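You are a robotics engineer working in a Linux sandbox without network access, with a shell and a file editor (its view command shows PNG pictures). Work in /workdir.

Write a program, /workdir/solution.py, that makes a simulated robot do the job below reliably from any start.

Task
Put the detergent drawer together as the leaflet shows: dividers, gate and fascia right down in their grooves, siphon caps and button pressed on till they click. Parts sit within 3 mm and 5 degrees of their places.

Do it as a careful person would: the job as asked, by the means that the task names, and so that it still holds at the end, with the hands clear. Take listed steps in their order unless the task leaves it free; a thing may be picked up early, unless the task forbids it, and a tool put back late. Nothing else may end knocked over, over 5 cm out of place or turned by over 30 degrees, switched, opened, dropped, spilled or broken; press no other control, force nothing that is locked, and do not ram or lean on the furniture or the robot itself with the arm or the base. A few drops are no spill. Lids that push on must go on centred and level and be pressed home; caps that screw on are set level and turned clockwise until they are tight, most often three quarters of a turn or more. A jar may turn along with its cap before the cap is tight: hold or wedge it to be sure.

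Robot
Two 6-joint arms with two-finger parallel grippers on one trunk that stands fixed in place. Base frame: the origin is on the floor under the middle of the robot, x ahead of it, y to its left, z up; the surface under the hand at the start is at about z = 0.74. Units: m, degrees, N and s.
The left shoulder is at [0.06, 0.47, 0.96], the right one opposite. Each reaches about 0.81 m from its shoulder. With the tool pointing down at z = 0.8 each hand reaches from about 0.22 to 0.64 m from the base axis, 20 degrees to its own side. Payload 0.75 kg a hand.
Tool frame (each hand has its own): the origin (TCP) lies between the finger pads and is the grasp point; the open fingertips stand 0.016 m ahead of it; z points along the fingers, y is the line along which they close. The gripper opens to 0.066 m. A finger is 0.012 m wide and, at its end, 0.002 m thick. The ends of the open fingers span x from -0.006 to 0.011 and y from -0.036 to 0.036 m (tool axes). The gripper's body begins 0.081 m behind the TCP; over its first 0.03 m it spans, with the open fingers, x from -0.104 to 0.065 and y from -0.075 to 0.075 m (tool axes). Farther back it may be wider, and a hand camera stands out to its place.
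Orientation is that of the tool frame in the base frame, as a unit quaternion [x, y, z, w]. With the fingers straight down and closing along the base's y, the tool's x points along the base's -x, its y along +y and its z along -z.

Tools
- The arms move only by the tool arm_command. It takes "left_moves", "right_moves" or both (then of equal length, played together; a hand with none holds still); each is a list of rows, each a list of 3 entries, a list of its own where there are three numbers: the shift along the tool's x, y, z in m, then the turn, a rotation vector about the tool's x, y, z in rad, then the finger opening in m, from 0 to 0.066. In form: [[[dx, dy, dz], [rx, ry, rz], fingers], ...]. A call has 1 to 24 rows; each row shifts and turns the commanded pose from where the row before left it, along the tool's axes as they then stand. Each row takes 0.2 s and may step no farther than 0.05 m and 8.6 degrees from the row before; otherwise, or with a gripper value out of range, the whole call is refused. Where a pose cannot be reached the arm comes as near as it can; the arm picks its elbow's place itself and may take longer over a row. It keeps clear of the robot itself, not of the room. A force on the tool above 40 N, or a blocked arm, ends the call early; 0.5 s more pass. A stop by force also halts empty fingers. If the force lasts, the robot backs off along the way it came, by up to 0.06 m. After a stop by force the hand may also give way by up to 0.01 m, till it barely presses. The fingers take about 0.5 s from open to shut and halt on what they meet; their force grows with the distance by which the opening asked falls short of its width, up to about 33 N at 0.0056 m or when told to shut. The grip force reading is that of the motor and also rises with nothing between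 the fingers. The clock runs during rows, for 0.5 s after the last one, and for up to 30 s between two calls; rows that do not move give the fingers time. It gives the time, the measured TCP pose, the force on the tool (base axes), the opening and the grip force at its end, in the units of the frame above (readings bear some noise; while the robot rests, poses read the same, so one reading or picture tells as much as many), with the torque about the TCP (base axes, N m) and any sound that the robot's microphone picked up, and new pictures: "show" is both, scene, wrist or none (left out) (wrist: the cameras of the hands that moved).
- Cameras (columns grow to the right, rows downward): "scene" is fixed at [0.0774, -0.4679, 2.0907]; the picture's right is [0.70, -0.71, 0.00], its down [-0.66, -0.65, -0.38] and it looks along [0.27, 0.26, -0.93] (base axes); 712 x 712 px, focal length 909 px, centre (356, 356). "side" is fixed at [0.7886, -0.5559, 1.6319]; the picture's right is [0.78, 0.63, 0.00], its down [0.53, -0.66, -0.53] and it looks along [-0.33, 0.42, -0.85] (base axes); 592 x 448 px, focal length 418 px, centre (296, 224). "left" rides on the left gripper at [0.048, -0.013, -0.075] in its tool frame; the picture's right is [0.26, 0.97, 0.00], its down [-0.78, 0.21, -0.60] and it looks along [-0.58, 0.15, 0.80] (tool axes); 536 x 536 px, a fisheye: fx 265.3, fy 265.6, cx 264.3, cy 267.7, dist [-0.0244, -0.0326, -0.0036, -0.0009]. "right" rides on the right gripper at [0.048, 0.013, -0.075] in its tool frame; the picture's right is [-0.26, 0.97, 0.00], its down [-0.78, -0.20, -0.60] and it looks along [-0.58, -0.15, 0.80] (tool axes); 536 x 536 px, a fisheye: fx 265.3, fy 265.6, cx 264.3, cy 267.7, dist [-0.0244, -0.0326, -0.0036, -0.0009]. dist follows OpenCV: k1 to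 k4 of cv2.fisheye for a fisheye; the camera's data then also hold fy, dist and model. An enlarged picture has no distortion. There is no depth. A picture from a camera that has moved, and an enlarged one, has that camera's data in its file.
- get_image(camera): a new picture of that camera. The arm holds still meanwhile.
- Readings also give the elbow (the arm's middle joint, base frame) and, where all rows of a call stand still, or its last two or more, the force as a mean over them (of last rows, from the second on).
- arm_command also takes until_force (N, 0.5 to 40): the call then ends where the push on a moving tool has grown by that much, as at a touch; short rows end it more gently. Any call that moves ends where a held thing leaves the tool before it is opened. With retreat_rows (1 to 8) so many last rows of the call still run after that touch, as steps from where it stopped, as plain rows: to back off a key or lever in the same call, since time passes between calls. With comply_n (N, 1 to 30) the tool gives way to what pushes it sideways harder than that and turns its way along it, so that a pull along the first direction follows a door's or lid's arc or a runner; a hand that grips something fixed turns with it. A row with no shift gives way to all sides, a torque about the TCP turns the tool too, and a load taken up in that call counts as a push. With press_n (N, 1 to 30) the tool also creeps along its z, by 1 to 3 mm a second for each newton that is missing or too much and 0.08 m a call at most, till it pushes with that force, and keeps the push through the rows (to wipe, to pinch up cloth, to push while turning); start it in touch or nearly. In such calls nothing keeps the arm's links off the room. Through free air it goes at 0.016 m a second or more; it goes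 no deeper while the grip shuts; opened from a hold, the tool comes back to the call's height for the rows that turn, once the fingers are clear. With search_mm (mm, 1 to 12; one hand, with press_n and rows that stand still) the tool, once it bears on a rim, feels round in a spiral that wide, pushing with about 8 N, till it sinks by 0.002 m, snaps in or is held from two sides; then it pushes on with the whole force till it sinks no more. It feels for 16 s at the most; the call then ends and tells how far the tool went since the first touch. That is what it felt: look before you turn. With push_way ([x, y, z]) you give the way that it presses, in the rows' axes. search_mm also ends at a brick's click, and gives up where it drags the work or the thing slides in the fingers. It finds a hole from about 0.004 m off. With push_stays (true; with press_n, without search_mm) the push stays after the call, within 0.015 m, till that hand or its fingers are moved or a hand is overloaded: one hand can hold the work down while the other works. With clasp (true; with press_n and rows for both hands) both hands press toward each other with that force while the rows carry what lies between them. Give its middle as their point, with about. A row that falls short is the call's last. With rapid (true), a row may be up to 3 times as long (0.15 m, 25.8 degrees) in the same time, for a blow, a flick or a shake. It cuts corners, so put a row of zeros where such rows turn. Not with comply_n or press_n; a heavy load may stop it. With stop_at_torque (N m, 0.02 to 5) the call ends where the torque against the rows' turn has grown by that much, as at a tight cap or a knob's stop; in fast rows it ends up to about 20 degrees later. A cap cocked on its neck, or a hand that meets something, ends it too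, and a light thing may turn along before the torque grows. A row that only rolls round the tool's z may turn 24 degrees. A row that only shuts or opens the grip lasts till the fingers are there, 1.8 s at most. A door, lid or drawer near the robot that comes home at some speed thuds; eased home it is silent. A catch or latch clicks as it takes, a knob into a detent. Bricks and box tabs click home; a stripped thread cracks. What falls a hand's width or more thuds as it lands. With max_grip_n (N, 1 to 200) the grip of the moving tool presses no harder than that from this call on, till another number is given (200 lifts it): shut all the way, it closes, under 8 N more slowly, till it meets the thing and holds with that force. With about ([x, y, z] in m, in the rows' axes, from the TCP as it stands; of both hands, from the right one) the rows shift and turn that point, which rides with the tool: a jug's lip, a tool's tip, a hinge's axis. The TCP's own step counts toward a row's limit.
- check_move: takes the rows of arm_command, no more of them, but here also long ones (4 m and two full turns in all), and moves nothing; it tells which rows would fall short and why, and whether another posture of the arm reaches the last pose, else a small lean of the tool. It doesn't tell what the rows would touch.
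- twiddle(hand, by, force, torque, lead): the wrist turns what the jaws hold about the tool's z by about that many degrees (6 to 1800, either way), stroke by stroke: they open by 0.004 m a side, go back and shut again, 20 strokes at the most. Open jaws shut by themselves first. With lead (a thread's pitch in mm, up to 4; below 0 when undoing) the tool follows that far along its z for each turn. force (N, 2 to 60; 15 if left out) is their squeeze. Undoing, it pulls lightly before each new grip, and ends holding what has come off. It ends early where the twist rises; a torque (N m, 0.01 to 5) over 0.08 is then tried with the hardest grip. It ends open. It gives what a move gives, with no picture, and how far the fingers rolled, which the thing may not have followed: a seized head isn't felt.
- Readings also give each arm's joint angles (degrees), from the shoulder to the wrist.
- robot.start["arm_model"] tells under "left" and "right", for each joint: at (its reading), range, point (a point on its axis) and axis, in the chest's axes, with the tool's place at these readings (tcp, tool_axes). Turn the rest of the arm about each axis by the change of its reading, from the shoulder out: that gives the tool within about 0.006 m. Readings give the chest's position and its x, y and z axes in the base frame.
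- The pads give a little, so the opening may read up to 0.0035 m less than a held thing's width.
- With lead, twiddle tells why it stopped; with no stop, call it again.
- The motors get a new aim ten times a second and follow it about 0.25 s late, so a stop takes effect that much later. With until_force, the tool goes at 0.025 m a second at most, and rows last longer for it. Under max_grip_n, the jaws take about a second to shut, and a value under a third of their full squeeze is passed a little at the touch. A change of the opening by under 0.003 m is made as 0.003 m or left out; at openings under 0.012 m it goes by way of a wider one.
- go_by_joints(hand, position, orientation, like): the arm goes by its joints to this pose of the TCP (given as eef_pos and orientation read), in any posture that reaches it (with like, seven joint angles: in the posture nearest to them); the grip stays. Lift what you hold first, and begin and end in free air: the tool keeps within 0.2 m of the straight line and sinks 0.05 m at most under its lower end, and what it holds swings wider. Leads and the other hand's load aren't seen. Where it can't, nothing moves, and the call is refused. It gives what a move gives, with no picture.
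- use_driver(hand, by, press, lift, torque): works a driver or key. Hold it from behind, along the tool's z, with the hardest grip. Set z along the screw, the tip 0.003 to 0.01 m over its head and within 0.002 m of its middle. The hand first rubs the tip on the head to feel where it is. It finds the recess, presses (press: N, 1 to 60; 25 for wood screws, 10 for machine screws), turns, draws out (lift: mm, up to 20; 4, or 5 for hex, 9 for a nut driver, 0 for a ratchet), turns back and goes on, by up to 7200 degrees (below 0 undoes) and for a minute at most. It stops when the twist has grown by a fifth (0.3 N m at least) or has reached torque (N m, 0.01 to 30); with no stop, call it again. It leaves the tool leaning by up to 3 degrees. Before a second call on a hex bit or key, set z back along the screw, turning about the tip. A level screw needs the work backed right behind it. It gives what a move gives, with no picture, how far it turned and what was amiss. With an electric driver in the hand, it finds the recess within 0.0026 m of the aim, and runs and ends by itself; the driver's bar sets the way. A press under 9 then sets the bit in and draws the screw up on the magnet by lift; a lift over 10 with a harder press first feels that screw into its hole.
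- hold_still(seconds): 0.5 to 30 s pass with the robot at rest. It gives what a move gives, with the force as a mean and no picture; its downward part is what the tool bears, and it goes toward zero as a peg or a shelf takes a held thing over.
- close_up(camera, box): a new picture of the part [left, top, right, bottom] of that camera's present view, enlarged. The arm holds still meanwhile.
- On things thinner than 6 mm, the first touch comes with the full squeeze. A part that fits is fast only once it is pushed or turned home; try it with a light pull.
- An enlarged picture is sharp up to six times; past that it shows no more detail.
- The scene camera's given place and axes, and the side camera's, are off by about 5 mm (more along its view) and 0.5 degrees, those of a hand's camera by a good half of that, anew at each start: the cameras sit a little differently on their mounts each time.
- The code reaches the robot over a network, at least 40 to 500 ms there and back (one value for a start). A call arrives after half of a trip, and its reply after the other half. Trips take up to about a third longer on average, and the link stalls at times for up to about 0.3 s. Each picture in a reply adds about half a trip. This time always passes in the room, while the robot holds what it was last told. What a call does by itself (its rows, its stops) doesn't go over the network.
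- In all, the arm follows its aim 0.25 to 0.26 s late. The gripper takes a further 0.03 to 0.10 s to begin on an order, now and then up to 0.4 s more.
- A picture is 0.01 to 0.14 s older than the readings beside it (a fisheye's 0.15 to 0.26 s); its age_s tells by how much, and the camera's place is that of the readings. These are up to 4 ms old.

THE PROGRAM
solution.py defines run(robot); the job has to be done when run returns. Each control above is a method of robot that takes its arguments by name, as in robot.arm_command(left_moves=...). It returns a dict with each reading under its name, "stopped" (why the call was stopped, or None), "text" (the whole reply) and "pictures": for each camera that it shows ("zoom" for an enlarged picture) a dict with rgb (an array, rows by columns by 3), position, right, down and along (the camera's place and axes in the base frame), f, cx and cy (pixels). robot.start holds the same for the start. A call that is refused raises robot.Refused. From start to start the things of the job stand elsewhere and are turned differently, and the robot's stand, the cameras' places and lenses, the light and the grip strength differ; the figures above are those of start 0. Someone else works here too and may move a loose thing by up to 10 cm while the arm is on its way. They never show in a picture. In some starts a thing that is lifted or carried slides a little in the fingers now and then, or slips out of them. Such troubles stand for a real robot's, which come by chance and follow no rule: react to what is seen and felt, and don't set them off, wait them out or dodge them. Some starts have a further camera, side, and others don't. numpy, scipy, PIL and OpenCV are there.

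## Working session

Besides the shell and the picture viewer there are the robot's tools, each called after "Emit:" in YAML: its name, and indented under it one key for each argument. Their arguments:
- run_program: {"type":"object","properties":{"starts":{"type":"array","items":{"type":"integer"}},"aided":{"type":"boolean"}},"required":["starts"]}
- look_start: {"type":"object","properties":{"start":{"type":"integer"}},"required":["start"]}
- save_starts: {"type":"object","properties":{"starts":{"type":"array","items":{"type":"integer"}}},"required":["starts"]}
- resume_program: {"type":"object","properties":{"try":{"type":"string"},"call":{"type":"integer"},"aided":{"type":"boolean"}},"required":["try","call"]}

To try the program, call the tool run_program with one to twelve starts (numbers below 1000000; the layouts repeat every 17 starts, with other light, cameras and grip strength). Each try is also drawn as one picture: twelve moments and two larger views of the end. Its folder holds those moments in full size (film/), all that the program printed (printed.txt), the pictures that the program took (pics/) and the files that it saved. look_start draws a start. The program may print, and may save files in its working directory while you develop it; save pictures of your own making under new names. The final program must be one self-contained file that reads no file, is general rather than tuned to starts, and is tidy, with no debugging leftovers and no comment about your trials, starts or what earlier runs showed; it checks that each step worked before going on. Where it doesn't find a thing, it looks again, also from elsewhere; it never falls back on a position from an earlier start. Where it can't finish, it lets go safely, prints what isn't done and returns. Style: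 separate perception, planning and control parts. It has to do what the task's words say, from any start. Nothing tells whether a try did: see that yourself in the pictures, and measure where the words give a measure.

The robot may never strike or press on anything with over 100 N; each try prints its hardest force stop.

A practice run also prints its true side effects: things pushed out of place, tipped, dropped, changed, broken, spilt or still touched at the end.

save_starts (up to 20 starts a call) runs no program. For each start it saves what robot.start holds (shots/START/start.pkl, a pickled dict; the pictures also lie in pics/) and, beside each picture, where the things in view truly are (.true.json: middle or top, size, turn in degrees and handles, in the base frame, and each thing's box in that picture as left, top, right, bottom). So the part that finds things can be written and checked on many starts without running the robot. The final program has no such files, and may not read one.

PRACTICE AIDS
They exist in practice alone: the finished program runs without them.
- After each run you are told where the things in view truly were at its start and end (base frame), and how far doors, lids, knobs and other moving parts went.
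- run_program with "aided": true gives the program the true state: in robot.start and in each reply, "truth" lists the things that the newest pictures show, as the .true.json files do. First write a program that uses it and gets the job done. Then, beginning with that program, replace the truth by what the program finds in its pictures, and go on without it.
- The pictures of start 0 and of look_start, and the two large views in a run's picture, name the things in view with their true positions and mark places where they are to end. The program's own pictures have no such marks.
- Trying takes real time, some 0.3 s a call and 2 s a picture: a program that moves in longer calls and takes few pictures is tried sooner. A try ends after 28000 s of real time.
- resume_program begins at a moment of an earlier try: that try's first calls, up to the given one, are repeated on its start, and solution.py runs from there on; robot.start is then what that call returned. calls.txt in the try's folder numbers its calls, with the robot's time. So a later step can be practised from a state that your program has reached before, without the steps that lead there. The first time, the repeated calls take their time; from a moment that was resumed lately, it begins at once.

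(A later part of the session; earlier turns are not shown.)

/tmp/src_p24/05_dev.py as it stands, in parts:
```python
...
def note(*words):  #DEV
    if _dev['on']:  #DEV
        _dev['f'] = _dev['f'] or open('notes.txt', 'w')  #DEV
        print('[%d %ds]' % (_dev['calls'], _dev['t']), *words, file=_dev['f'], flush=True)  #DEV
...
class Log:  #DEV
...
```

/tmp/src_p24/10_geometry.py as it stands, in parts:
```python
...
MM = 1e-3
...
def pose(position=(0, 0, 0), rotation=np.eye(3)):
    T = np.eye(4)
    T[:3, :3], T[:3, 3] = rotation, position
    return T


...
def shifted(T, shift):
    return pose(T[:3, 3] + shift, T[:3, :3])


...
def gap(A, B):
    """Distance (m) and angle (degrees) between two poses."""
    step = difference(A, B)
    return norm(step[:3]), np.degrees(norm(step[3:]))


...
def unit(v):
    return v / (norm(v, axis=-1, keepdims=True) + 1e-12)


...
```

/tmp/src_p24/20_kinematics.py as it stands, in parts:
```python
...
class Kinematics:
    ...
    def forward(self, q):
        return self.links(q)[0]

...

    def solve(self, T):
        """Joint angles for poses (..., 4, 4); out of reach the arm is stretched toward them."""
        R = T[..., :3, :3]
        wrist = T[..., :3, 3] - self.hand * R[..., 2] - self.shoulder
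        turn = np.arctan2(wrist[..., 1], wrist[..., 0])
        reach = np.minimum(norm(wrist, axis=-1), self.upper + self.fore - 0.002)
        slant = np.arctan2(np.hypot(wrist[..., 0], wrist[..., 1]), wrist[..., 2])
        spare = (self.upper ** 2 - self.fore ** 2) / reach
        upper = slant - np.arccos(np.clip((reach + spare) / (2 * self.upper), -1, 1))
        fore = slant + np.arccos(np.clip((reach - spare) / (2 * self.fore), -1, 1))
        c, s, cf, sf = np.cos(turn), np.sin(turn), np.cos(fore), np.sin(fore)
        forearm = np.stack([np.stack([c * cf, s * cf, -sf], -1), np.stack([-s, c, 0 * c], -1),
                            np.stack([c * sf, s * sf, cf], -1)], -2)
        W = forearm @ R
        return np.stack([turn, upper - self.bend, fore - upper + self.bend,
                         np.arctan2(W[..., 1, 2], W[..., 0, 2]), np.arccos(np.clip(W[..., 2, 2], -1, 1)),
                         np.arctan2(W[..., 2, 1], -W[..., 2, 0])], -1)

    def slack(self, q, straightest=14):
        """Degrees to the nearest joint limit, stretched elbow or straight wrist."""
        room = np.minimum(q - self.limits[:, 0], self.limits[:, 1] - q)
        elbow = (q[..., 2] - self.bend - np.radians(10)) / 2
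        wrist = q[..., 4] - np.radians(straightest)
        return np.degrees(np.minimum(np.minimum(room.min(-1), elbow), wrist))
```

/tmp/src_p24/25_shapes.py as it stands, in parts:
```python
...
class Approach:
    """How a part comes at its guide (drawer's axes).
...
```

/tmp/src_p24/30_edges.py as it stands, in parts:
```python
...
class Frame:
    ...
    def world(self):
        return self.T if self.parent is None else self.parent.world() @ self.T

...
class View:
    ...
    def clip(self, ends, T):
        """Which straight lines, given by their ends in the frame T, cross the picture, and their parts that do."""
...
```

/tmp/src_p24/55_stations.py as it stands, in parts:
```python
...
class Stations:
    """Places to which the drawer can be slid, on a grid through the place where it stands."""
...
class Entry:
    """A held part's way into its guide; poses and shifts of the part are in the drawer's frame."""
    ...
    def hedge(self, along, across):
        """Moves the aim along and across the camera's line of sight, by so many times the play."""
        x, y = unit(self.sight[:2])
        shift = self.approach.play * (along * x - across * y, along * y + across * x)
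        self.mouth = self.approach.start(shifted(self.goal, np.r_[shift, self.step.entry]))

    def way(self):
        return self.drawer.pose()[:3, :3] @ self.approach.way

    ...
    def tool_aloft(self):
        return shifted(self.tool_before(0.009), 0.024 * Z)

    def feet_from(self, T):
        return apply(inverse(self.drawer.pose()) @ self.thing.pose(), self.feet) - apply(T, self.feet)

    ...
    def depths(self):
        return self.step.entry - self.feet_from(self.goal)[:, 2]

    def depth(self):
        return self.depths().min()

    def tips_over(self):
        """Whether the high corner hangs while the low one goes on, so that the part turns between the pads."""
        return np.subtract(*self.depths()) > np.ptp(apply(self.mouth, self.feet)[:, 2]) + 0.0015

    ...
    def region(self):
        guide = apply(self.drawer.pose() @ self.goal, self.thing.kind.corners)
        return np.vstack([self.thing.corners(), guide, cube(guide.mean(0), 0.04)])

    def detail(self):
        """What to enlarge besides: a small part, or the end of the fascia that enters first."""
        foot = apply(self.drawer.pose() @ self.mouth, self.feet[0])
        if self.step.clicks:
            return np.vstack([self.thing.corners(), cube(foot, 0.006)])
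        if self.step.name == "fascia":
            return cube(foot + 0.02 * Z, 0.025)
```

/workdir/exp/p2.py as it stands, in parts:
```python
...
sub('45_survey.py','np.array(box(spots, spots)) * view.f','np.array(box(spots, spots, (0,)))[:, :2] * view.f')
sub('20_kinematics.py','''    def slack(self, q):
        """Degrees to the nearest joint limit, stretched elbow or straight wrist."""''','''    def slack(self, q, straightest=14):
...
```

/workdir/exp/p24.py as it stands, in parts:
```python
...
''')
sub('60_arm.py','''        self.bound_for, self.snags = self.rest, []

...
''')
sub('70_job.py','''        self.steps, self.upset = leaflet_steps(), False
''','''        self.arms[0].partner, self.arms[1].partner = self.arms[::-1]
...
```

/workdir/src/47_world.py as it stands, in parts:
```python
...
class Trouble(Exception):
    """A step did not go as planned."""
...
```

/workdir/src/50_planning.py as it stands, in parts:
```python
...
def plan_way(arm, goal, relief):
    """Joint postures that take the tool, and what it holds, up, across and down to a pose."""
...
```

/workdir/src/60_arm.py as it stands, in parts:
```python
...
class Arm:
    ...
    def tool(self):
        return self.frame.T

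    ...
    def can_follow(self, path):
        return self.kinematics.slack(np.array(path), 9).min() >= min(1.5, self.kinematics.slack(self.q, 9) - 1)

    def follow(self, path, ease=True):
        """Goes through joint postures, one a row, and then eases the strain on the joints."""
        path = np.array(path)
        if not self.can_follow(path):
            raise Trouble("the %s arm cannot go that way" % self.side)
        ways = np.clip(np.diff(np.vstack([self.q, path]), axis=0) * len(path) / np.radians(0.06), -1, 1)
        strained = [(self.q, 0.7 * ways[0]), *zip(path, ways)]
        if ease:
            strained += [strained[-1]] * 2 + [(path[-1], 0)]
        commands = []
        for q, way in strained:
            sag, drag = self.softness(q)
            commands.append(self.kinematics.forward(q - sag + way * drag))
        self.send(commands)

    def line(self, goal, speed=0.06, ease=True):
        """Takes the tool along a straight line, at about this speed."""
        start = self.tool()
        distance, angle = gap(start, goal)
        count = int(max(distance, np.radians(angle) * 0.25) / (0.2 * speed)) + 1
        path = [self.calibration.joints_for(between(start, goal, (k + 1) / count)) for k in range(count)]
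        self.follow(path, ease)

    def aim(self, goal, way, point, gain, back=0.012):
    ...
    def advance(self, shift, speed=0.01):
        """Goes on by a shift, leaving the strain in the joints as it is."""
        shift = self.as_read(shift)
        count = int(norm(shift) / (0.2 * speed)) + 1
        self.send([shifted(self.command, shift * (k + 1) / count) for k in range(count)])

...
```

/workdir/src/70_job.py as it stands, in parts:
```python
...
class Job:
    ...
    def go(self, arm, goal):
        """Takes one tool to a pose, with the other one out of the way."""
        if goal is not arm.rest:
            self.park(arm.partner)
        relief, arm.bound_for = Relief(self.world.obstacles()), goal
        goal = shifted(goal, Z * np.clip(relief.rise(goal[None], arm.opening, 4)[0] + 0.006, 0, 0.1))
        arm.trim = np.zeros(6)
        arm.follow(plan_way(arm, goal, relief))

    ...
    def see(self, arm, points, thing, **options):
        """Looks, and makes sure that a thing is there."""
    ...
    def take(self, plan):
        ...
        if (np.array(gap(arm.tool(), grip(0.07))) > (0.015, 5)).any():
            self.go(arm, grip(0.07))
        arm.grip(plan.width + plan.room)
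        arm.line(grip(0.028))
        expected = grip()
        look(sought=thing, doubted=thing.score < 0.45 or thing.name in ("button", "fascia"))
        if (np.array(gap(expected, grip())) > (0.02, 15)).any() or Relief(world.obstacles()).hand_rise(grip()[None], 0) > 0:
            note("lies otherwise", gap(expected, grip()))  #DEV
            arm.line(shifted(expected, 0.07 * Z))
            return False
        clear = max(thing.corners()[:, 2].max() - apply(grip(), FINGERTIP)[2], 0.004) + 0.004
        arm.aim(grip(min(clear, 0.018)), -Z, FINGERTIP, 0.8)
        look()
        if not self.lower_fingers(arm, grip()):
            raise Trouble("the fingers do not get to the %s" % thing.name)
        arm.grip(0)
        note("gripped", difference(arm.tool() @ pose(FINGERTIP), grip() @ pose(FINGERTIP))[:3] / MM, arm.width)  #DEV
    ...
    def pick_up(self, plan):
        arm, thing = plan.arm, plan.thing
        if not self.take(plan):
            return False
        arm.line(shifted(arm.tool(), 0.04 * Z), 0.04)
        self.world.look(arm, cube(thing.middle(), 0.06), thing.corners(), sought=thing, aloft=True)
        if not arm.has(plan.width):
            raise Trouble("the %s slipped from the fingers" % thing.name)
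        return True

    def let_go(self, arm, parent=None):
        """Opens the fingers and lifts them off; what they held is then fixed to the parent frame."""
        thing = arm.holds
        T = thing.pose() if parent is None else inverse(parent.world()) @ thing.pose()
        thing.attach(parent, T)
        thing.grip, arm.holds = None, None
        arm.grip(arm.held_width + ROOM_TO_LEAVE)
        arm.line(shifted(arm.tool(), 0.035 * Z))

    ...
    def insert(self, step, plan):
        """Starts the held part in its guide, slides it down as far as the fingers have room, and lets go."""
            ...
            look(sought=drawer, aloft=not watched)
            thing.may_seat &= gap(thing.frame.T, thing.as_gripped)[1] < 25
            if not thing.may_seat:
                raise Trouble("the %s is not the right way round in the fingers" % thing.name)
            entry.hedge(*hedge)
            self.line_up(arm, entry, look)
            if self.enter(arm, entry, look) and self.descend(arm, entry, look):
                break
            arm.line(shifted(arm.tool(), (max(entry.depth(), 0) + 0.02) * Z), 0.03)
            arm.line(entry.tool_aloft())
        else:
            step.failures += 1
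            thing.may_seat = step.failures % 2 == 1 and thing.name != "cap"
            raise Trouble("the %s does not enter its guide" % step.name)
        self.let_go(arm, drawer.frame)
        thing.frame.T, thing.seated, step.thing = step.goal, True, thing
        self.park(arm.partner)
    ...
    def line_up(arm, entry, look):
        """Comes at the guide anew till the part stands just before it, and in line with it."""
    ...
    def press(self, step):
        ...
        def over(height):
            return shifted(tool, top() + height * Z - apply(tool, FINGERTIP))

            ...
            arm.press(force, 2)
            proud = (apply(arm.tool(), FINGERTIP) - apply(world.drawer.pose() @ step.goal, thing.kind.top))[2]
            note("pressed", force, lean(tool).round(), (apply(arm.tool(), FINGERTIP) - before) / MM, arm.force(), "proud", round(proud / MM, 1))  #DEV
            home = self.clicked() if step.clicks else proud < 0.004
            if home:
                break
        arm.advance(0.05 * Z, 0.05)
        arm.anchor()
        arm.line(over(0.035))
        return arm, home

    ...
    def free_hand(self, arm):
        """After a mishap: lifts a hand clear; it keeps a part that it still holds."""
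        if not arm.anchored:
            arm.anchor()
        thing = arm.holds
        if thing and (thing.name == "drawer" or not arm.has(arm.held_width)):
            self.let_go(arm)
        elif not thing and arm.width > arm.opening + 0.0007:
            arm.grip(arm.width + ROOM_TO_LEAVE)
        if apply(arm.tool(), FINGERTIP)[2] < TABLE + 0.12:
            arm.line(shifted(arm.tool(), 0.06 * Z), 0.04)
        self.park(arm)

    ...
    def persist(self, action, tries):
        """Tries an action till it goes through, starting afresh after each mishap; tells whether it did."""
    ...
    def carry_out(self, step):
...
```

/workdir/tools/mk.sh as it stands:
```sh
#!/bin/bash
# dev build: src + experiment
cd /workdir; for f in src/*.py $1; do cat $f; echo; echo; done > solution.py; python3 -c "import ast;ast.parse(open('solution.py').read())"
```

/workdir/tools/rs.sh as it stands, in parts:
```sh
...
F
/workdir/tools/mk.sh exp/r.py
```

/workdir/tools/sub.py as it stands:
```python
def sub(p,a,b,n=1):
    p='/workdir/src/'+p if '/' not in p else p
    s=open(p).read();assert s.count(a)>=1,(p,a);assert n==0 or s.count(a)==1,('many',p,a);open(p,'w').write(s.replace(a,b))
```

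```bash
cd /workdir && cat > /tmp/p27.py <<'E'
import sys;sys.path.insert(0,'/workdir/tools')
from sub import sub
sub('20_kinematics.py','def solve(self, T):','def solve(self, T, unused=0.002):')
sub('20_kinematics.py','self.upper + self.fore - 0.002)','self.upper + self.fore - unused)')
sub('20_kinematics.py','''    def slack(self, q, straightest=14):''','''    def drawn_in(self, path):
        """The postures nearest to these that stay a little short of the arm's limits."""
        low, high = (self.limits + np.radians([1.5, -1.5])).T
        low[4] = np.radians(10.5)
        return np.clip(self.solve(np.array([self.forward(q) for q in path]), 0.004), low, high)

    def slack(self, q, straightest=14):''')
sub('60_arm.py','''    def follow(self, path, ease=True):
        """Goes through joint postures, one a row, and then eases the strain on the joints."""
        path = np.array(path)
        if not self.can_follow(path):
            raise Trouble("the %s arm cannot go that way" % self.side)
''','''    def follow(self, path, ease=True, exact=True):
        """Goes through joint postures, one a row, and then eases the strain on the joints."""
        end, path = self.kinematics.forward(path[-1]), self.kinematics.drawn_in(path)
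        if exact and (np.array(gap(end, self.kinematics.forward(path[-1]))) > (0.001, 0.5)).any():
            raise Trouble("the %s arm does not reach so far" % self.side)
''')
sub('60_arm.py','''    def line(self, goal, speed=0.06, ease=True):''','''    def line(self, goal, speed=0.06, exact=True):''')
sub('60_arm.py','''        self.follow(path, ease)
''','''        self.follow(path, exact=exact)

    def lift(self, height, speed=0.06):
        """Raises the tool, as nearly straight up as the arm can."""
        self.line(shifted(self.tool(), height * Z), speed, exact=False)
''')
sub('70_job.py','arm.line(shifted(arm.tool(), 0.04 * Z), 0.04)','arm.lift(0.04, 0.04)')
sub('70_job.py','arm.line(shifted(arm.tool(), 0.035 * Z))','arm.lift(0.035)')
sub('70_job.py','arm.line(shifted(arm.tool(), (max(entry.depth(), 0) + 0.02) * Z), 0.03)','arm.lift(max(entry.depth(), 0) + 0.02, 0.03)')
sub('70_job.py','arm.line(shifted(arm.tool(), 0.06 * Z), 0.04)','arm.lift(0.06, 0.04)')
sub('70_job.py','arm.line(shifted(expected, 0.07 * Z))','arm.lift(0.045)')
sub('70_job.py','''        arm.line(over(0.035))
        return arm, home''','''        arm.line(over(0.035), exact=False)
        return arm, home''')
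sub('70_job.py','''        arm.follow(plan_way(arm, goal, relief))''','''        arm.follow(plan_way(arm, goal, relief), exact=False)''')
E
python3 /tmp/p27.py; grep -n "ease=\|\.line(\|can_follow" src/*.py; cat src/35_calibration.py | sed -n 28,47p
```

```text
src/50_planning.py:244:        best = max(best, (-rise.max() - 10 * (not arm.can_follow(way)), way), key=lambda offer: offer[0])
src/55_stations.py:368:            if watcher.can_follow(way) and apart(np.array([watcher.calibration.true_pose(q) for q in way]), holder).min() > 0.1:
src/60_arm.py:104:    def can_follow(self, path):
src/60_arm.py:107:    def follow(self, path, ease=True, exact=True):
src/60_arm.py:132:        self.line(shifted(self.tool(), height * Z), speed, exact=False)
src/60_arm.py:138:        self.follow([self.calibration.joints_for(shifted(target, -d * way)) for d in distances], ease=False)
src/70_job.py:102:        arm.line(grip(0.028))
src/70_job.py:226:            arm.line(entry.tool_aloft())
src/70_job.py:270:        arm.line(entry.tool_for(shifted(entry.goal, rise * Z)), 0.02)
src/70_job.py:317:        arm.line(over(0.035), exact=False)
    def error(self, q):
        return self._basis(q) @ (self.state * self._fading(q))

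    def true_pose(self, q):
        return nudged(self.kinematics.forward(q), self.error(q))

    def joints_for(self, T):
        """The joint readings at which the tool truly stands at T."""
        q = self.kinematics.solve(T)
        for _ in range(5):
            q = self.kinematics.solve(T @ inverse(nudged(np.eye(4), self.error(q))))
        return q

    def rough_joints_for(self, tools):
        """Like joints_for, for many poses at once, and by the steady part of the error alone."""
        poses = tools @ inverse(nudged(np.eye(4), self.state[12:18]))
        poses[:, :3, 3] -= self.state[6:9]
        poses[:, :3, :3] = exp_rot(-self.state[9:12]) @ poses[:, :3, :3]
        return self.kinematics.solve(poses) - self.state[:6]
```

```bash
cd /workdir && cat > exp/e31.py <<'E'
WATCH_FROM = 99
VARIANTS = [(7.5, 5, 2.5, 0.8), (7.5, 5, 2.5, 1.25), (6.3, 3.5, 2.0, 1.25)]
class Trial(Job):
    def insert(self, step, plan):
        if step.name in ("short divider", "gate") and not getattr(step, 'tried', 0):
            step.tried = 1
            arm, thing, drawer = plan.arm, plan.thing, self.world.drawer
            entry = Entry(step, plan, drawer)
            end = np.sign(entry.approach.low[1])
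            def look(**options):
                self.see(arm, entry.region(), drawer, detail=entry.detail(), **options)
            def state():
                return (entry.feet_from(entry.goal) - step.entry * Z).ravel() / MM * np.tile((1, end, 1), 2)
            self.go(arm, entry.tool_aloft())
            for k in range(6):
                v = (k + self.steps.index(step)) % 3
                depth, tilt, aside, slant = VARIANTS[v]
                entry.approach = Approach(depth, (0, 26.5 * end), tilt, 0, (0, -aside * end), (0, slant * end), (0.6, 1.1))
                look(sought=drawer, aloft=True)
                st = Stations(self.world)
                if gap(thing.frame.T, thing.as_gripped)[1] > 10 or st.crowding[st.here] >= 100 or arm.kinematics.slack(arm.q) < 4: break
                entry.hedge(0, 0)
                self.line_up(arm, entry, look)
                pre = state()
                arm.advance(entry.way() * (entry.feet_from(entry.mouth)[0, 2] + entry.approach.depth) / -entry.approach.way[2])
                look(sought=drawer)
                out = [state()]
                for least, side, down in ((-0.001, 4, 1), (0.0025, 0.5, 3)):
                    if entry.depth() < 0.002 and entry.depths().max() > least and not entry.tips_over():
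                        arm.advance((side * unit(entry.way() * (1, 1, 0)) - down * Z) * MM)
                        look(sought=drawer)
                        out.append(state())
                note("TRIAL", step.name[:4], 'v%d' % v, pre.round(1), '|', ' | '.join(str(o.round(1)) for o in out))
                arm.lift(max(entry.depth(), 0) + 0.02, 0.03)
                arm.line(entry.tool_aloft())
            plan.goal = drawer.pose() @ entry.goal
        Job.insert(self, step, plan)
def run(robot):
    robot=Log(robot);J=Trial(robot)
    J.persist(J.prepare,3)
    for step in J.steps[:4]:
        if not J.persist(lambda: J.carry_out(step), 3): break
E
tools/mk.sh exp/e31.py; cat > exp/tr.py <<'E'
import sys,re,glob,numpy as np,collections
np.set_printoptions(precision=1,suppress=True,linewidth=200)
tot=collections.defaultdict(lambda:np.zeros(5,int))
for run in sorted(glob.glob('runs/%s*'%sys.argv[1])):
    line=''
    for l in open(run+'/notes.txt'):
        if 'TRIAL' not in l: continue
        name,v=l.split('TRIAL ')[1].split()[:2];R=[np.array(x.split(),float) for x in re.findall(r'\[([-\d. ]+)\]',l)]
        good=-max(R[-1][2],R[-1][5])>1.8;k=len(R)-2
        tot[v][k if good else 3+(-R[-1][2]<2)]+=1;line+=' %s%s:%s'%(name[0],v[1],k if good else 'X' if -R[-1][2]>=2 else 'R')
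        if not good and len(sys.argv)>2: print('    ',name,v,*R)
    print(run[5:],line)
for v in sorted(tot): print(v,'direct/after1/after2/hang/rim',tot[v])
E
```

```text
(no output)
```

Emit:
run_program:
  starts: [52,57,74,89,82,50,58,101]

```text
start 52: the program ran to its end; ended at 596 s after 272 calls; force stops 0; side effects: none; picture: runs/042_start52/film.png
truly, at the start (base frame, m): detergent drawer middle [0.469, -0.045, 0.764], turned 58.0 degrees; long divider middle [0.574, -0.352, 0.771], turned -99.0 degrees; short divider middle [0.55, 0.217, 0.771], turned -88.0 degrees; short divider middle [0.553, 0.152, 0.771], turned -88.0 degrees; liquid gate middle [0.442, 0.18, 0.776], turned -88.0 degrees; softener cover middle [0.495, -0.339, 0.759], turned -99.0 degrees; drawer fascia middle [0.498, 0.283, 0.784], turned -88.0 degrees; siphon cap middle [0.372, -0.262, 0.754], turned 176.0 degrees; siphon cap middle [0.386, -0.297, 0.757], turned 26.0 degrees; release button middle [0.355, -0.371, 0.754], turned -66.0 degrees; divider board middle [0.5, 0.22, 0.75], turned -88.0 degrees; siphon board middle [0.49, -0.338, 0.751], turned -99.0 degrees
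truly, at the end (base frame, m): detergent drawer middle [0.422, -0.009, 0.764], turned 41.0 degrees; long divider middle [0.422, -0.009, 0.766], turned 41.0 degrees; short divider middle [0.433, 0.037, 0.766], turned -139.0 degrees; short divider middle [0.376, -0.011, 0.766], turned -140.0 degrees; liquid gate middle [0.433, -0.037, 0.771], turned 41.0 degrees; softener cover middle [0.495, -0.339, 0.759], turned -99.0 degrees; drawer fascia middle [0.498, 0.283, 0.784], turned -88.0 degrees; siphon cap middle [0.372, -0.262, 0.754], turned 178.0 degrees; siphon cap middle [0.386, -0.297, 0.757], turned 26.0 degrees; release button middle [0.355, -0.371, 0.754], turned -66.0 degrees; divider board middle [0.5, 0.221, 0.75], turned -88.0 degrees; siphon board middle [0.49, -0.338, 0.751], turned -99.0 degrees; drawer leaflet middle [0.783, -0.132, 0.873], turned -87.0 degrees

start 57: the program ran to its end; ended at 625 s after 383 calls; force stops 0; side effects: none; picture: runs/042_start57/film.png
truly, at the start (base frame, m): detergent drawer middle [0.455, -0.014, 0.764], turned -157.0 degrees; long divider middle [0.522, -0.376, 0.771], turned 84.0 degrees; short divider middle [0.533, 0.214, 0.771], turned -90.0 degrees; short divider middle [0.533, 0.149, 0.771], turned -90.0 degrees; liquid gate middle [0.423, 0.182, 0.776], turned -90.0 degrees; softener cover middle [0.472, -0.315, 0.759], turned -100.0 degrees; drawer fascia middle [0.508, 0.248, 0.784], turned 95.0 degrees; siphon cap middle [0.376, -0.264, 0.757], turned -16.0 degrees; siphon cap middle [0.4, -0.333, 0.757], turned -97.0 degrees; release button middle [0.382, -0.403, 0.757], turned -134.0 degrees; divider board middle [0.483, 0.219, 0.75], turned -90.0 degrees; siphon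 board middle [0.467, -0.314, 0.751], turned -100.0 degrees
truly, at the end (base frame, m): detergent drawer middle [0.421, 0.021, 0.764], turned -167.0 degrees; long divider middle [0.421, 0.021, 0.766], turned -167.0 degrees; short divider middle [0.533, 0.214, 0.771], turned -90.0 degrees; short divider middle [0.329, 0.302, 0.741], turned 0.0 degrees; liquid gate middle [0.423, 0.182, 0.776], turned -90.0 degrees; softener cover middle [0.472, -0.315, 0.759], turned -100.0 degrees; drawer fascia middle [0.509, 0.248, 0.784], turned 95.0 degrees; siphon cap middle [0.375, -0.265, 0.757], turned -132.0 degrees; siphon cap middle [0.399, -0.332, 0.757], turned 160.0 degrees; release button middle [0.382, -0.404, 0.757], turned -150.0 degrees; divider board middle [0.483, 0.219, 0.75], turned -90.0 degrees; yellow t-shirt middle [0.725, 0.464, 0.775], its own corners (two of the hem, then the upper outer ends) [[0.729, 0.544, 0.742], [0.748, 0.469, 0.741], [0.627, 0.447, 0.741], [0.798, 0.525, 0.743]], the middle of its top edge [0.672, 0.372, 0.742], 17% lying open
the short divider does not enter its guide
the short divider does not enter its guide
the short divider is not where it was

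start 74: the program ran to its end; ended at 772 s after 368 calls; force stops 0; side effects: none; picture: runs/042_start74/film.png
truly, at the start (base frame, m): detergent drawer middle [0.455, -0.014, 0.764], turned -157.0 degrees; long divider middle [0.522, -0.376, 0.771], turned 84.0 degrees; short divider middle [0.533, 0.214, 0.771], turned -90.0 degrees; short divider middle [0.533, 0.149, 0.771], turned -90.0 degrees; liquid gate middle [0.423, 0.182, 0.776], turned -90.0 degrees; softener cover middle [0.472, -0.315, 0.759], turned -100.0 degrees; drawer fascia middle [0.508, 0.248, 0.784], turned 95.0 degrees; siphon cap middle [0.376, -0.264, 0.757], turned -16.0 degrees; siphon cap middle [0.4, -0.333, 0.757], turned -97.0 degrees; release button middle [0.382, -0.403, 0.757], turned -134.0 degrees; divider board middle [0.483, 0.219, 0.75], turned -90.0 degrees; siphon board middle [0.467, -0.314, 0.751], turned -100.0 degrees
truly, at the end (base frame, m): detergent drawer middle [0.445, -0.022, 0.764], turned -168.0 degrees; long divider middle [0.445, -0.022, 0.766], turned -168.0 degrees; short divider middle [0.413, -0.057, 0.766], turned -168.0 degrees; short divider middle [0.486, -0.042, 0.766], turned -168.0 degrees; liquid gate middle [0.449, 0.008, 0.771], turned -169.0 degrees; softener cover middle [0.472, -0.315, 0.759], turned -100.0 degrees; drawer fascia middle [0.448, 0.398, 0.775], turned -90.0 degrees; siphon cap middle [0.377, -0.263, 0.757], turned 50.0 degrees; siphon cap middle [0.402, -0.333, 0.757], turned -17.0 degrees; release button middle [0.382, -0.403, 0.757], turned -150.0 degrees; divider board middle [0.486, 0.217, 0.75], turned -90.0 degrees; drawer leaflet middle [0.771, -0.085, 0.873], turned -90.0 degrees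; siphon board middle [0.467, -0.314, 0.751], turned -100.0 degrees

start 89: the program ran to its end; ended at 757 s after 385 calls; force stops 0; side effects: none; picture: runs/042_start89/film.png
truly, at the start (base frame, m): detergent drawer middle [0.476, -0.039, 0.764], turned -138.0 degrees; long divider middle [0.491, -0.379, 0.771], turned -85.0 degrees; short divider middle [0.48, 0.217, 0.771], turned -92.0 degrees; short divider middle [0.478, 0.152, 0.771], turned -92.0 degrees; liquid gate middle [0.369, 0.187, 0.776], turned -92.0 degrees; softener cover middle [0.415, -0.382, 0.759], turned -102.0 degrees; drawer fascia middle [0.454, 0.334, 0.784], turned 98.0 degrees; siphon cap middle [0.357, -0.227, 0.757], turned -162.0 degrees; siphon cap middle [0.313, -0.299, 0.757], turned -99.0 degrees; release button middle [0.329, -0.45, 0.757], turned 147.0 degrees; divider board middle [0.43, 0.223, 0.75], turned -92.0 degrees; siphon board middle [0.418, -0.33, 0.751], turned -86.0 degrees; drawer leaflet middle [0.721, -0.141, 0.873], turned -89.0 degrees; yellow t-shirt middle [0.675, 0.464, 0.775], its own corners (two of the hem, then the upper outer ends) [[0.68, 0.544, 0.742], [0.698, 0.468, 0.741], [0.577, 0.447, 0.741], [0.748, 0.524, 0.743]], the middle of its top edge [0.622, 0.372, 0.742], 17% lying open
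truly, at the end (base frame, m): detergent drawer middle [0.404, -0.068, 0.764], turned 179.0 degrees; long divider middle [0.404, -0.068, 0.766], turned 179.0 degrees; short divider middle [0.44, -0.097, 0.766], turned 179.0 degrees; short divider middle [0.366, -0.096, 0.766], turned 179.0 degrees; liquid gate middle [0.415, -0.041, 0.771], turned -1.0 degrees; softener cover middle [0.415, -0.382, 0.759], turned -102.0 degrees; drawer fascia middle [0.45, 0.375, 0.749], turned -83.0 degrees; siphon cap middle [0.357, -0.228, 0.757], turned -79.0 degrees; siphon cap middle [0.314, -0.3, 0.757], turned -20.0 degrees; release button middle [0.329, -0.45, 0.757], turned 146.0 degrees; divider board middle [0.43, 0.218, 0.75], turned -92.0 degrees; siphon board middle [0.418, -0.33, 0.751], turned -86.0 degrees; drawer leaflet middle [0.721, -0.141, 0.873], turned -89.0 degrees

start 82: the program ran to its end; ended at 692 s after 298 calls; force stops 0; side effects: none; picture: runs/042_start82/film.png
truly, at the start (base frame, m): detergent drawer middle [0.561, -0.127, 0.764], turned -165.0 degrees; long divider middle [0.629, -0.443, 0.771], turned -94.0 degrees; short divider middle [0.591, 0.116, 0.771], turned -92.0 degrees; short divider middle [0.589, 0.051, 0.771], turned -92.0 degrees; liquid gate middle [0.48, 0.086, 0.776], turned -92.0 degrees; softener cover middle [0.549, -0.437, 0.759], turned -94.0 degrees; drawer fascia middle [0.566, 0.29, 0.754], turned 67.0 degrees; siphon cap middle [0.41, -0.364, 0.748], turned 176.0 degrees; siphon cap middle [0.473, -0.431, 0.769], turned -94.0 degrees; release button middle [0.518, -0.584, 0.748], turned -16.0 degrees; divider board middle [0.541, 0.122, 0.75], turned -92.0 degrees
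truly, at the end (base frame, m): detergent drawer middle [0.414, -0.103, 0.764], turned -89.0 degrees; long divider middle [0.414, -0.104, 0.766], turned -89.0 degrees; short divider middle [0.441, -0.067, 0.766], turned 92.0 degrees; short divider middle [0.443, -0.141, 0.766], turned 92.0 degrees; liquid gate middle [0.385, -0.094, 0.771], turned -89.0 degrees; softener cover middle [0.549, -0.437, 0.759], turned -94.0 degrees; drawer fascia middle [0.567, 0.29, 0.749], turned 67.0 degrees; siphon cap middle [0.41, -0.364, 0.748], turned 176.0 degrees; siphon cap middle [0.473, -0.431, 0.769], turned -94.0 degrees; release button middle [0.518, -0.584, 0.748], turned -16.0 degrees; divider board middle [0.539, 0.121, 0.75], turned -92.0 degrees; siphon board middle [0.544, -0.437, 0.751], turned -94.0 degrees

start 50: the program ran to its end; ended at 714 s after 289 calls; force stops 0; side effects: none; picture: runs/042_start50/film.png
truly, at the start (base frame, m): detergent drawer middle [0.448, -0.152, 0.764], turned 139.0 degrees; long divider middle [0.52, -0.438, 0.771], turned -90.0 degrees; short divider middle [0.504, 0.108, 0.771], turned -94.0 degrees; short divider middle [0.499, 0.044, 0.771], turned -94.0 degrees; liquid gate middle [0.392, 0.084, 0.776], turned -94.0 degrees; softener cover middle [0.44, -0.438, 0.759], turned -90.0 degrees; drawer fascia middle [0.457, 0.213, 0.784], turned 96.0 degrees; siphon cap middle [0.303, -0.318, 0.748], turned -167.0 degrees; siphon cap middle [0.335, -0.431, 0.757], turned 164.0 degrees; release button middle [0.339, -0.551, 0.757], turned 83.0 degrees; siphon board middle [0.435, -0.438, 0.751], turned -90.0 degrees; drawer leaflet middle [0.716, -0.246, 0.873], turned -84.0 degrees; divider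 board middle [0.455, 0.117, 0.75], turned -94.0 degrees
truly, at the end (base frame, m): detergent drawer middle [0.383, -0.064, 0.764], turned 172.0 degrees; long divider middle [0.383, -0.065, 0.766], turned 172.0 degrees; short divider middle [0.414, -0.097, 0.766], turned -8.0 degrees; short divider middle [0.341, -0.087, 0.766], turned 172.0 degrees; liquid gate middle [0.396, -0.038, 0.771], turned 172.0 degrees; softener cover middle [0.44, -0.438, 0.759], turned -90.0 degrees; drawer fascia middle [0.457, 0.206, 0.784], turned 96.0 degrees; siphon cap middle [0.303, -0.318, 0.748], turned -167.0 degrees; siphon cap middle [0.335, -0.429, 0.757], turned 78.0 degrees; release button middle [0.339, -0.551, 0.757], turned 84.0 degrees; divider board middle [0.454, 0.109, 0.75], turned -95.0 degrees; drawer leaflet middle [0.716, -0.246, 0.873], turned -84.0 degrees; siphon board middle [0.435, -0.438, 0.751], turned -90.0 degrees

start 58: the program ran to its end; ended at 756 s after 375 calls; force stops 0; side effects: none; picture: runs/042_start58/film.png
truly, at the start (base frame, m): detergent drawer middle [0.451, -0.022, 0.764], turned 8.0 degrees; long divider middle [0.583, -0.301, 0.771], turned -86.0 degrees; short divider middle [0.516, 0.27, 0.771], turned -78.0 degrees; short divider middle [0.529, 0.206, 0.771], turned -78.0 degrees; liquid gate middle [0.415, 0.215, 0.776], turned -78.0 degrees; softener cover middle [0.513, -0.195, 0.759], turned 88.0 degrees; drawer fascia middle [0.453, 0.326, 0.784], turned -78.0 degrees; siphon cap middle [0.366, -0.212, 0.755], turned -173.0 degrees; siphon cap middle [0.403, -0.278, 0.757], turned 19.0 degrees; release button middle [0.407, -0.35, 0.757], turned 91.0 degrees; divider board middle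 [0.466, 0.264, 0.75], turned -78.0 degrees; yellow t-shirt middle [0.725, 0.514, 0.775], its own corners (two of the hem, then the upper outer ends) [[0.73, 0.594, 0.742], [0.748, 0.518, 0.741], [0.627, 0.497, 0.741], [0.798, 0.574, 0.743]], the middle of its top edge [0.672, 0.422, 0.742], 17% lying open; siphon board middle [0.498, -0.307, 0.751], turned -86.0 degrees
truly, at the end (base frame, m): detergent drawer middle [0.4, 0.0, 0.764], turned 74.0 degrees; long divider middle [0.399, 0.0, 0.766], turned 74.0 degrees; short divider middle [0.383, 0.045, 0.766], turned 73.0 degrees; short divider middle [0.363, -0.026, 0.766], turned -106.0 degrees; liquid gate middle [0.424, -0.017, 0.771], turned 74.0 degrees; softener cover middle [0.513, -0.195, 0.759], turned 88.0 degrees; drawer fascia middle [0.453, 0.325, 0.784], turned -78.0 degrees; siphon cap middle [0.366, -0.212, 0.755], turned -173.0 degrees; siphon cap middle [0.405, -0.278, 0.757], turned 6.0 degrees; release button middle [0.407, -0.35, 0.757], turned 92.0 degrees; divider board middle [0.466, 0.264, 0.75], turned -78.0 degrees; siphon board middle [0.498, -0.307, 0.751], turned -86.0 degrees; drawer leaflet middle [0.786, 0.029, 0.873], turned -79.0 degrees

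start 101: the program ran to its end; ended at 1187 s after 536 calls; force stops 0; side effects: dd cross0 is still touched; picture: runs/042_start101/film.png
truly, at the start (base frame, m): detergent drawer middle [0.448, -0.152, 0.764], turned 139.0 degrees; long divider middle [0.52, -0.438, 0.771], turned -90.0 degrees; short divider middle [0.504, 0.108, 0.771], turned -94.0 degrees; short divider middle [0.499, 0.044, 0.771], turned -94.0 degrees; liquid gate middle [0.392, 0.084, 0.776], turned -94.0 degrees; softener cover middle [0.44, -0.438, 0.759], turned -90.0 degrees; drawer fascia middle [0.457, 0.213, 0.784], turned 96.0 degrees; siphon cap middle [0.303, -0.318, 0.748], turned -167.0 degrees; siphon cap middle [0.335, -0.431, 0.757], turned 164.0 degrees; release button middle [0.339, -0.551, 0.757], turned 83.0 degrees; divider board middle [0.455, 0.117, 0.75], turned -94.0 degrees; siphon board middle [0.435, -0.438, 0.751], turned -90.0 degrees
truly, at the end (base frame, m): detergent drawer middle [0.385, -0.063, 0.764], turned -6.0 degrees; long divider middle [0.386, -0.063, 0.766], turned -6.0 degrees; short divider middle [0.361, -0.017, 0.848], turned 168.0 degrees; short divider middle [0.499, 0.044, 0.771], turned -94.0 degrees; liquid gate middle [0.392, 0.084, 0.776], turned -94.0 degrees; softener cover middle [0.44, -0.438, 0.759], turned -90.0 degrees; drawer fascia middle [0.457, 0.213, 0.784], turned 96.0 degrees; siphon cap middle [0.303, -0.318, 0.748], turned -167.0 degrees; siphon cap middle [0.335, -0.429, 0.757], turned 78.0 degrees; release button middle [0.339, -0.551, 0.757], turned 84.0 degrees; divider board middle [0.455, 0.117, 0.75], turned -94.0 degrees; drawer leaflet middle [0.716, -0.246, 0.873], turned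 -84.0 degrees; siphon board middle [0.435, -0.438, 0.751], turned -90.0 degrees
the left arm does not reach so far
the short divider does not enter its guide
the short divider does not enter its guide
```

```bash
cd /workdir; python3 exp/tr.py 042 v; python3 exp/entries.py 042 | cut -c1-420
```

```text
     shor v0 [ 0.2 -4.7  3.1  0.1 -4.5  8. ] [ 0.6 -0.5 -6.3  1.1 -0.1 -0.5] [ 0.1  0.  -8.6  1.   0.5 -1.7]
042_start101  s1:0 s2:0 s0:0 s1:0 s2:0 s0:X
     shor v1 [ 0.  -6.8  2.8  0.3 -6.6  8.2] [-0.1 -0.4 -7.5  0.9  0.  -1.3]
     shor v2 [-0.3 -6.   4.  -0.2 -5.9  7.1] [ 0.8  0.5 -5.  -0.5  0.6 -1.4] [ 0.9  0.4 -5.3 -0.6  0.5 -1.5] [ 0.9  0.4 -5.4 -0.6  0.5 -1.5]
042_start50  s1:X s2:1 s0:0 s1:1 s2:0 s0:0 s2:X
     shor v1 [ 0.1 -5.4  2.3  0.2 -5.2  6.7] [-0.2  0.4 -5.4  1.   0.6 -1.2] [-0.4  0.3 -5.7  1.4  0.5 -1.4] [-0.6  0.5 -5.9  1.4  0.7 -1.6]
042_start52  s1:2 s2:1 s0:0 s1:X s2:2 s0:0
     shor v1 [-0.1 -6.4  2.7 -0.3 -6.2  7.8] [-0.3  0.1 -5.9  1.   0.4 -0.7] [-0.7  0.2 -5.6  1.3  0.5 -0.5] [-0.7  0.2 -6.   1.3  0.5 -0.6]
     shor v2 [ 0.1 -5.5  3.   0.3 -5.4  5.9] [-0.1  0.8 -3.2  1.   1.   0.3] [-1.1  0.8 -4.1  0.9  1.  -0.7] [-1.1  0.4 -3.5  0.9  0.5  0.1]
042_start57  s1:X s2:X
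     gate v1 [ 0.3 -7.   3.3  0.3 -6.8  8.2] [ 2.2  0.  -2.3  2.5  0.3  3.5] [ 0.9 -0.3 -4.9  1.9  0.   0.5] [ 0.5 -0.3 -5.9  1.6  0.  -0.3]
042_start58  s1:0 s2:0 s0:0 s1:0 s2:0 s0:0 s2:0 s0:0 s1:0 s2:0 s0:0 s1:0 g0:0 g1:X g2:2 g0:0 g1:2
     shor v2 [-0.2 -6.4  3.5 -0.  -6.3  6.5] [-0.4  0.9 -3.9  0.7  1.  -0.6] [-0.8  1.1 -4.   0.6  1.2 -1.1] [-0.9  1.2 -4.5  0.6  1.3 -1.5]
     shor v0 [-0.  -4.7  3.2  0.2 -4.6  7.3] [-0.1  0.8 -4.2  0.8  1.   0.2] [-0.7  0.7 -4.5 -1.2  0.9  0.2] [-0.7  0.6 -4.8 -1.2  0.8  0.1]
042_start74  s1:1 s2:X s0:X g0:0 g1:0 g2:0 g0:0 g1:0 g2:0
     shor v1 [-0.  -5.8  3.9 -0.1 -5.6  8.3] [-0.8  4.8 -0.7 -0.7  5.   4.1] [-1.   8.4 -1.  -0.9  8.6  4. ]
     shor v2 [ 0.5 -4.8  3.1  0.1 -4.7  6.1] [ 0.9  4.2 -0.6  0.8  4.4  2.9] [ 0.7  8.1 -0.7  0.6  8.2  2.8]
     shor v0 [-0.3 -4.9  2.6 -0.5 -4.8  7.1] [-1.1  0.5 -1.9 -1.   0.7  2.9] [-0.8 -0.2 -5.7  0.6  0.  -1. ] [-0.  -0.2 -5.   1.4  0.  -0.5]
     gate v1 [-0.5 -5.9  3.  -0.4 -5.7  7.7] [-0.3  0.5 -2.3 -0.7  0.7  2.7] [ 0.2  0.  -3.3  0.5  0.3  1.9] [ 0.4  0.1 -3.   0.8  0.4  2.2]
042_start82  s1:R s2:R s0:X g0:2 g1:X
     shor v2 [-0.5 -6.6  2.1 -0.5 -6.4  6.1] [-0.7  2.6 -6.1 -0.7  2.8 -1.3]
042_start89  s1:0 s2:0 s0:0 s1:0 s2:0 s0:0 s2:X s0:0 s1:0 s2:0 s0:0 s1:1 g0:0 g1:0 g2:0 g0:0 g1:0 g2:0
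v0 direct/after1/after2/hang/rim [19  0  1  3  0]
v1 direct/after1/after2/hang/rim [13  3  2  5  1]
v2 direct/after1/after2/hang/rim [14  2  2  4  1]
042_start101 short divider FAIL 8.8,1.5 | 6.5,2.1 10.3,12.5 | 8.1,1.7 19.1,20.3 | 
042_start101    T: the left arm does not reach so far 219 501s
042_start101 short divider FAIL -1.3,-7.5 7.3,1.9 23.1,24.3 | 7.4,1.2 | 6.7,4.1 | 7.2,2.7 | 5.5,2.6 | 7.6,3.5 18.4,20.1 | 13.9,4.1 12.3,14.3 | 6.7,1.7
042_start101    T: the short divider does not enter its guide 387 875s
042_start101 short divider FAIL -0.5,-4.6 -3.2,-8.0 6.0,1.2 5.9,1.2 5.7,0.8 5.6,-0.8 | 6.4,1.6 15.3,13.2 | -1.5,-6.4 6.7,3.0 | 7.1,1.9 | 4.4,0.3 5.7,1.3 6.3,1.5 7.8,3.2 14.6,13.0 | 5.5,0.6 6.9,1.8 12.7,11.6 | 6.3,1.8 13.7,11.6 | 6.8,1.0 7.0,1.9 12.6,10.8
042_start101    T: the short divider does not enter its guide 536 1186s
042_start50 short divider OK -0.9,-5.5 6.5,1.8 41.2,41.2
042_start52 short divider OK 4.3,-0.6 3.8,-1.3 5.2,-0.1 5.3,-0.2 | 3.6,-1.2 3.6,-1.3 5.8,0.2 6.0,0.6 | 3.6,-0.8 4.7,0.1 5.7,0.7 7.5,2.1 42.0,42.4
042_start52 gate OK 0.9,-4.3 1.0,-4.5 | 4.7,0.2 5.4,0.7 5.8,1.3 6.2,1.5 40.6,40.7
042_start57 short divider FAIL 5.9,-0.2 | 4.9,-0.3 5.0,-0.3 4.4,-1.2 5.2,-0.8 | 5.3,0.8 5.6,0.8 5.6,0.5 5.9,0.3 | 4.6,-1.0 4.8,-1.1 5.4,-0.7 5.8,-0.6 | -1.3,-5.5 3.3,-1.4 3.6,-1.4 3.7,-1.8 3.3,-2.3 | 2.5,-2.5 3.5,-1.4 3.4,-2.0 | -1.0,-5.8 1.4,-3.8 1.4,-3.6 | 3.4,-2.3 3.5,-2.5 3.4,-3.2
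042_start57    T: the short divider does not enter its guide 214 341s
042_start57 short divider FAIL 4.8,-0.1 5.6,0.4 5.3,0.0 5.9,0.2 | 4.9,0.0 5.0,0.2 5.1,-0.3 5.0,-0.7 | 1.4,-3.8 1.4,-3.7 | -0.5,-5.2 -0.8,-5.1 1.1,-4.1 2.6,-2.6 2.7,-2.9 | -1.4,-6.1 5.0,-0.2 5.6,0.2 5.5,-0.1 5.3,-0.6 | -0.6,-5.0 -3.1,-7.6 4.0,-0.9 3.5,-1.4 4.4,-0.6 4.1,-1.5 | 1.9,-3.4 2.0,-3.4 | 1.4,-4.1 1.1,-3.4
042_start57    T: the short divider does not enter its guide 346 533s
042_start57    T: the short divider is not where it was 383 624s
042_start74 short divider OK 5.1,-0.2 5.8,0.1 5.3,-0.3 5.3,-0.4 | 5.6,0.3 6.2,0.6 6.7,0.8 6.7,0.6 | 5.6,0.3 5.6,0.1 5.2,-0.5 5.4,-0.6 | 5.5,0.7 5.8,0.8 6.3,1.2 5.9,0.4 | 4.7,0.0 5.4,0.4 5.9,0.5 5.9,0.3 | 7.0,1.9 41.8,41.6
042_start74 gate OK 3.0,-2.1 3.8,-2.2 5.0,-1.8 | 7.2,3.3 42.3,42.4
042_start82 short divider OK 5.8,1.1 4.5,0.0 5.1,0.0 5.4,-0.0 | 8.0,3.1 37.6,38.1
042_start82 gate OK 5.4,0.7 7.2,2.5 41.4,41.7
{'long divider': [8, 8, 8], 'short divider': [17, 9, 12], 'gate': [6, 4, 6]}
```

```bash
cd /workdir && grep -E "rel |next|take|TRIAL|TROUBLE|slid" runs/042_start57/notes.txt | sed -e 's/  */ /g' | awk -F'[][ ]' '$2>=50 && $2<=160' | cut -c1-130 | head -70; tail -25 runs/042_start57/notes.txt | cut -c1-220
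```

```text
[54 113s] take short divider left -3.71 lean 31.0 [-5.92 0. 39.66] 0.003 0.013000000000000001
[78 157s] TRIAL shor v1 [-0.1 -6.4 2.7 -0.3 -6.2 7.8] | [-0.3 0.1 -5.9 1. 0.4 -0.7] | [-0.7 0.2 -5.6 1.3 0.5 -0.5] | [-0.7 0.2 -6.
[92 178s] TRIAL shor v2 [ 0.1 -5.5 3. 0.3 -5.4 5.9] | [-0.1 0.8 -3.2 1. 1. 0.3] | [-1.1 0.8 -4.1 0.9 1. -0.7] | [-1.1 0.4 -3.5 0.9
[97 187s] rel [-0.36 7.57 29.07 -0.27 7.39 33.39] 16.5
[99 190s] rel [ 1.13 7.97 6.62 1.2 7.76 11.34] 2.0
[102 194s] rel [ 0.07 4.46 2.13 -0.13 4.26 6.79] 0.2
[104 197s] rel [-0.03 0.15 -5.92 -0.82 -0.21 0.23] 2.2
[107 202s] rel [-0.15 6.66 31.87 -0.2 6.55 35.3 ] 19.4
[109 205s] rel [-0.43 9.42 8.64 -0.28 9.21 13.34] 0.7
[111 208s] rel [-0.09 4.81 1.67 -0.36 4.61 6.27] 0.9
[113 210s] rel [-0.34 -0.59 -4.87 -1.05 -0.84 0.26] 1.8
[115 212s] rel [-0.41 -0.48 -5. -1.13 -0.74 0.26] 1.9
[117 214s] rel [-0.64 0.35 -4.39 -1.44 0.05 1.22] 2.4
[119 216s] rel [-0.36 0.48 -5.23 -1.13 0.14 0.77] 2.0
[122 220s] rel [ 0.91 7.2 31.33 0.86 7.05 35.27] 18.5
[124 223s] rel [ 1.86 8.76 7.6 2.07 8.55 12.31] 1.0
[127 228s] rel [1.83 4.75 2.15 2.1 4.59 6.25] 1.0
[129 230s] rel [ 0.01 -0.97 -5.33 -0.46 -1.16 -0.85] 3.2
[131 232s] rel [-0. -0.89 -5.61 -0.56 -1.11 -0.84] 3.4
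[133 234s] rel [ 0.21 -0.55 -5.64 -0.52 -0.8 -0.54] 3.3
[135 235s] rel [ 0.13 0.28 -5.87 -0.64 -0.02 -0.26] 3.5
[138 240s] rel [ 1.93 8.44 30.64 1.67 8.26 34.95] 17.3
[140 243s] rel [-2.04 8.01 10.19 -2.19 7.84 14.48] 2.0
[145 252s] rel [-1.51 4.68 3.33 -1.43 4.47 8.1 ] 0.1
[147 254s] rel [-0.75 -0.67 -4.61 -1.07 -0.97 0.99] 1.2
[149 256s] rel [-0.59 -0.55 -4.81 -1.07 -0.88 1.06] 1.5
[151 258s] rel [-0.54 -0.49 -5.41 -0.97 -0.84 0.66] 1.6
[153 259s] rel [-0.51 -0.35 -5.78 -0.78 -0.73 0.55] 2.0
[156 264s] rel [-1.03 8.3 31.23 -1.22 8.15 35.25] 17.0
[158 267s] rel [ 0.25 6.58 7.81 0.29 6.38 12.48] 0.2
[160 270s] rel [0.37 1.77 1.34 0.42 1.61 5.54] 0.5
[361 545s] find cover 0.72
[361 545s] find gate 0.63
[361 545s] find cap 0.81
[361 545s] find cap 0.77
[361 545s] find button 0.65
[361 545s] find fascia 0.55
[361 545s] find short divider 0.7
[361 545s] survey [('drawer', np.float64(0.79)), ('long divider', 0.0), ('siphon board', np.float64(0.79)), ('divider board', np.float64(0.68)), ('short divider', np.float64(0.58)), ('leaflet', np.float64(0.64)), ('cover
[361 545s] next short divider None -inf best -inf
[361 545s] set down at [0.35 0.3  0.74] [0. 0. 1.]
[365 581s]   in hand [0. 0. 0. 0. 0. 0.]
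[365 581s] slid in hand [-0.53 -0.09  2.5 ]
[365 581s] look 129 [-0.52  1.11 -0.44 -0.34 -0.25 -0.21] divid:0.60 short:0.64 gate:0.43 fasci:0.49
[366 584s]   aim [-0.62  0.58  0.8   0.28 -0.45  0.24] [-3.4  0.9  1.7]
[367 586s]   aim [-2.53  1.15 -3.31  0.4   0.58 -0.02] [-3.8  2.1  8.7]
[371 591s] look 130 [-0.39  0.11 -0.2   0.13  0.   -0.03] divid:0.49 short:0.40 gate:0.37 fasci:0.41
[371 591s] next short divider -1.9 -1.9 best -1.1
[374 600s] look 131 [-0.09 -0.46 -0.47 -0.18 -0.03  0.  ] divid:0.49 short:0.32 gate:0.38 fasci:0.40
[374 600s] take short divider left -2.11 lean 30.0 [-1.08  0.   42.46] 0.003 0.013000000000000001
[379 612s] look 132 [-0.29  0.36 -0.49  0.23  0.12 -0.03] drawe:0.28 divid:0.53 short:0.43 cover:0.29 fasci:0.26
[379 612s] lies otherwise (np.float64(0.012007612046276461), np.float64(179.2007592284068))
[380 616s] next short divider -1.9 -2.0 best -1.1
[383 624s] look 133 [-1.03 -0.3  -0.85 -0.09  0.01 -0.11] drawe:0.65 divid:0.60 short:0.20 gate:0.38 fasci:0.43
[383 624s] TROUBLE the short divider is not where it was
[383 624s] checkpoint trouble
```

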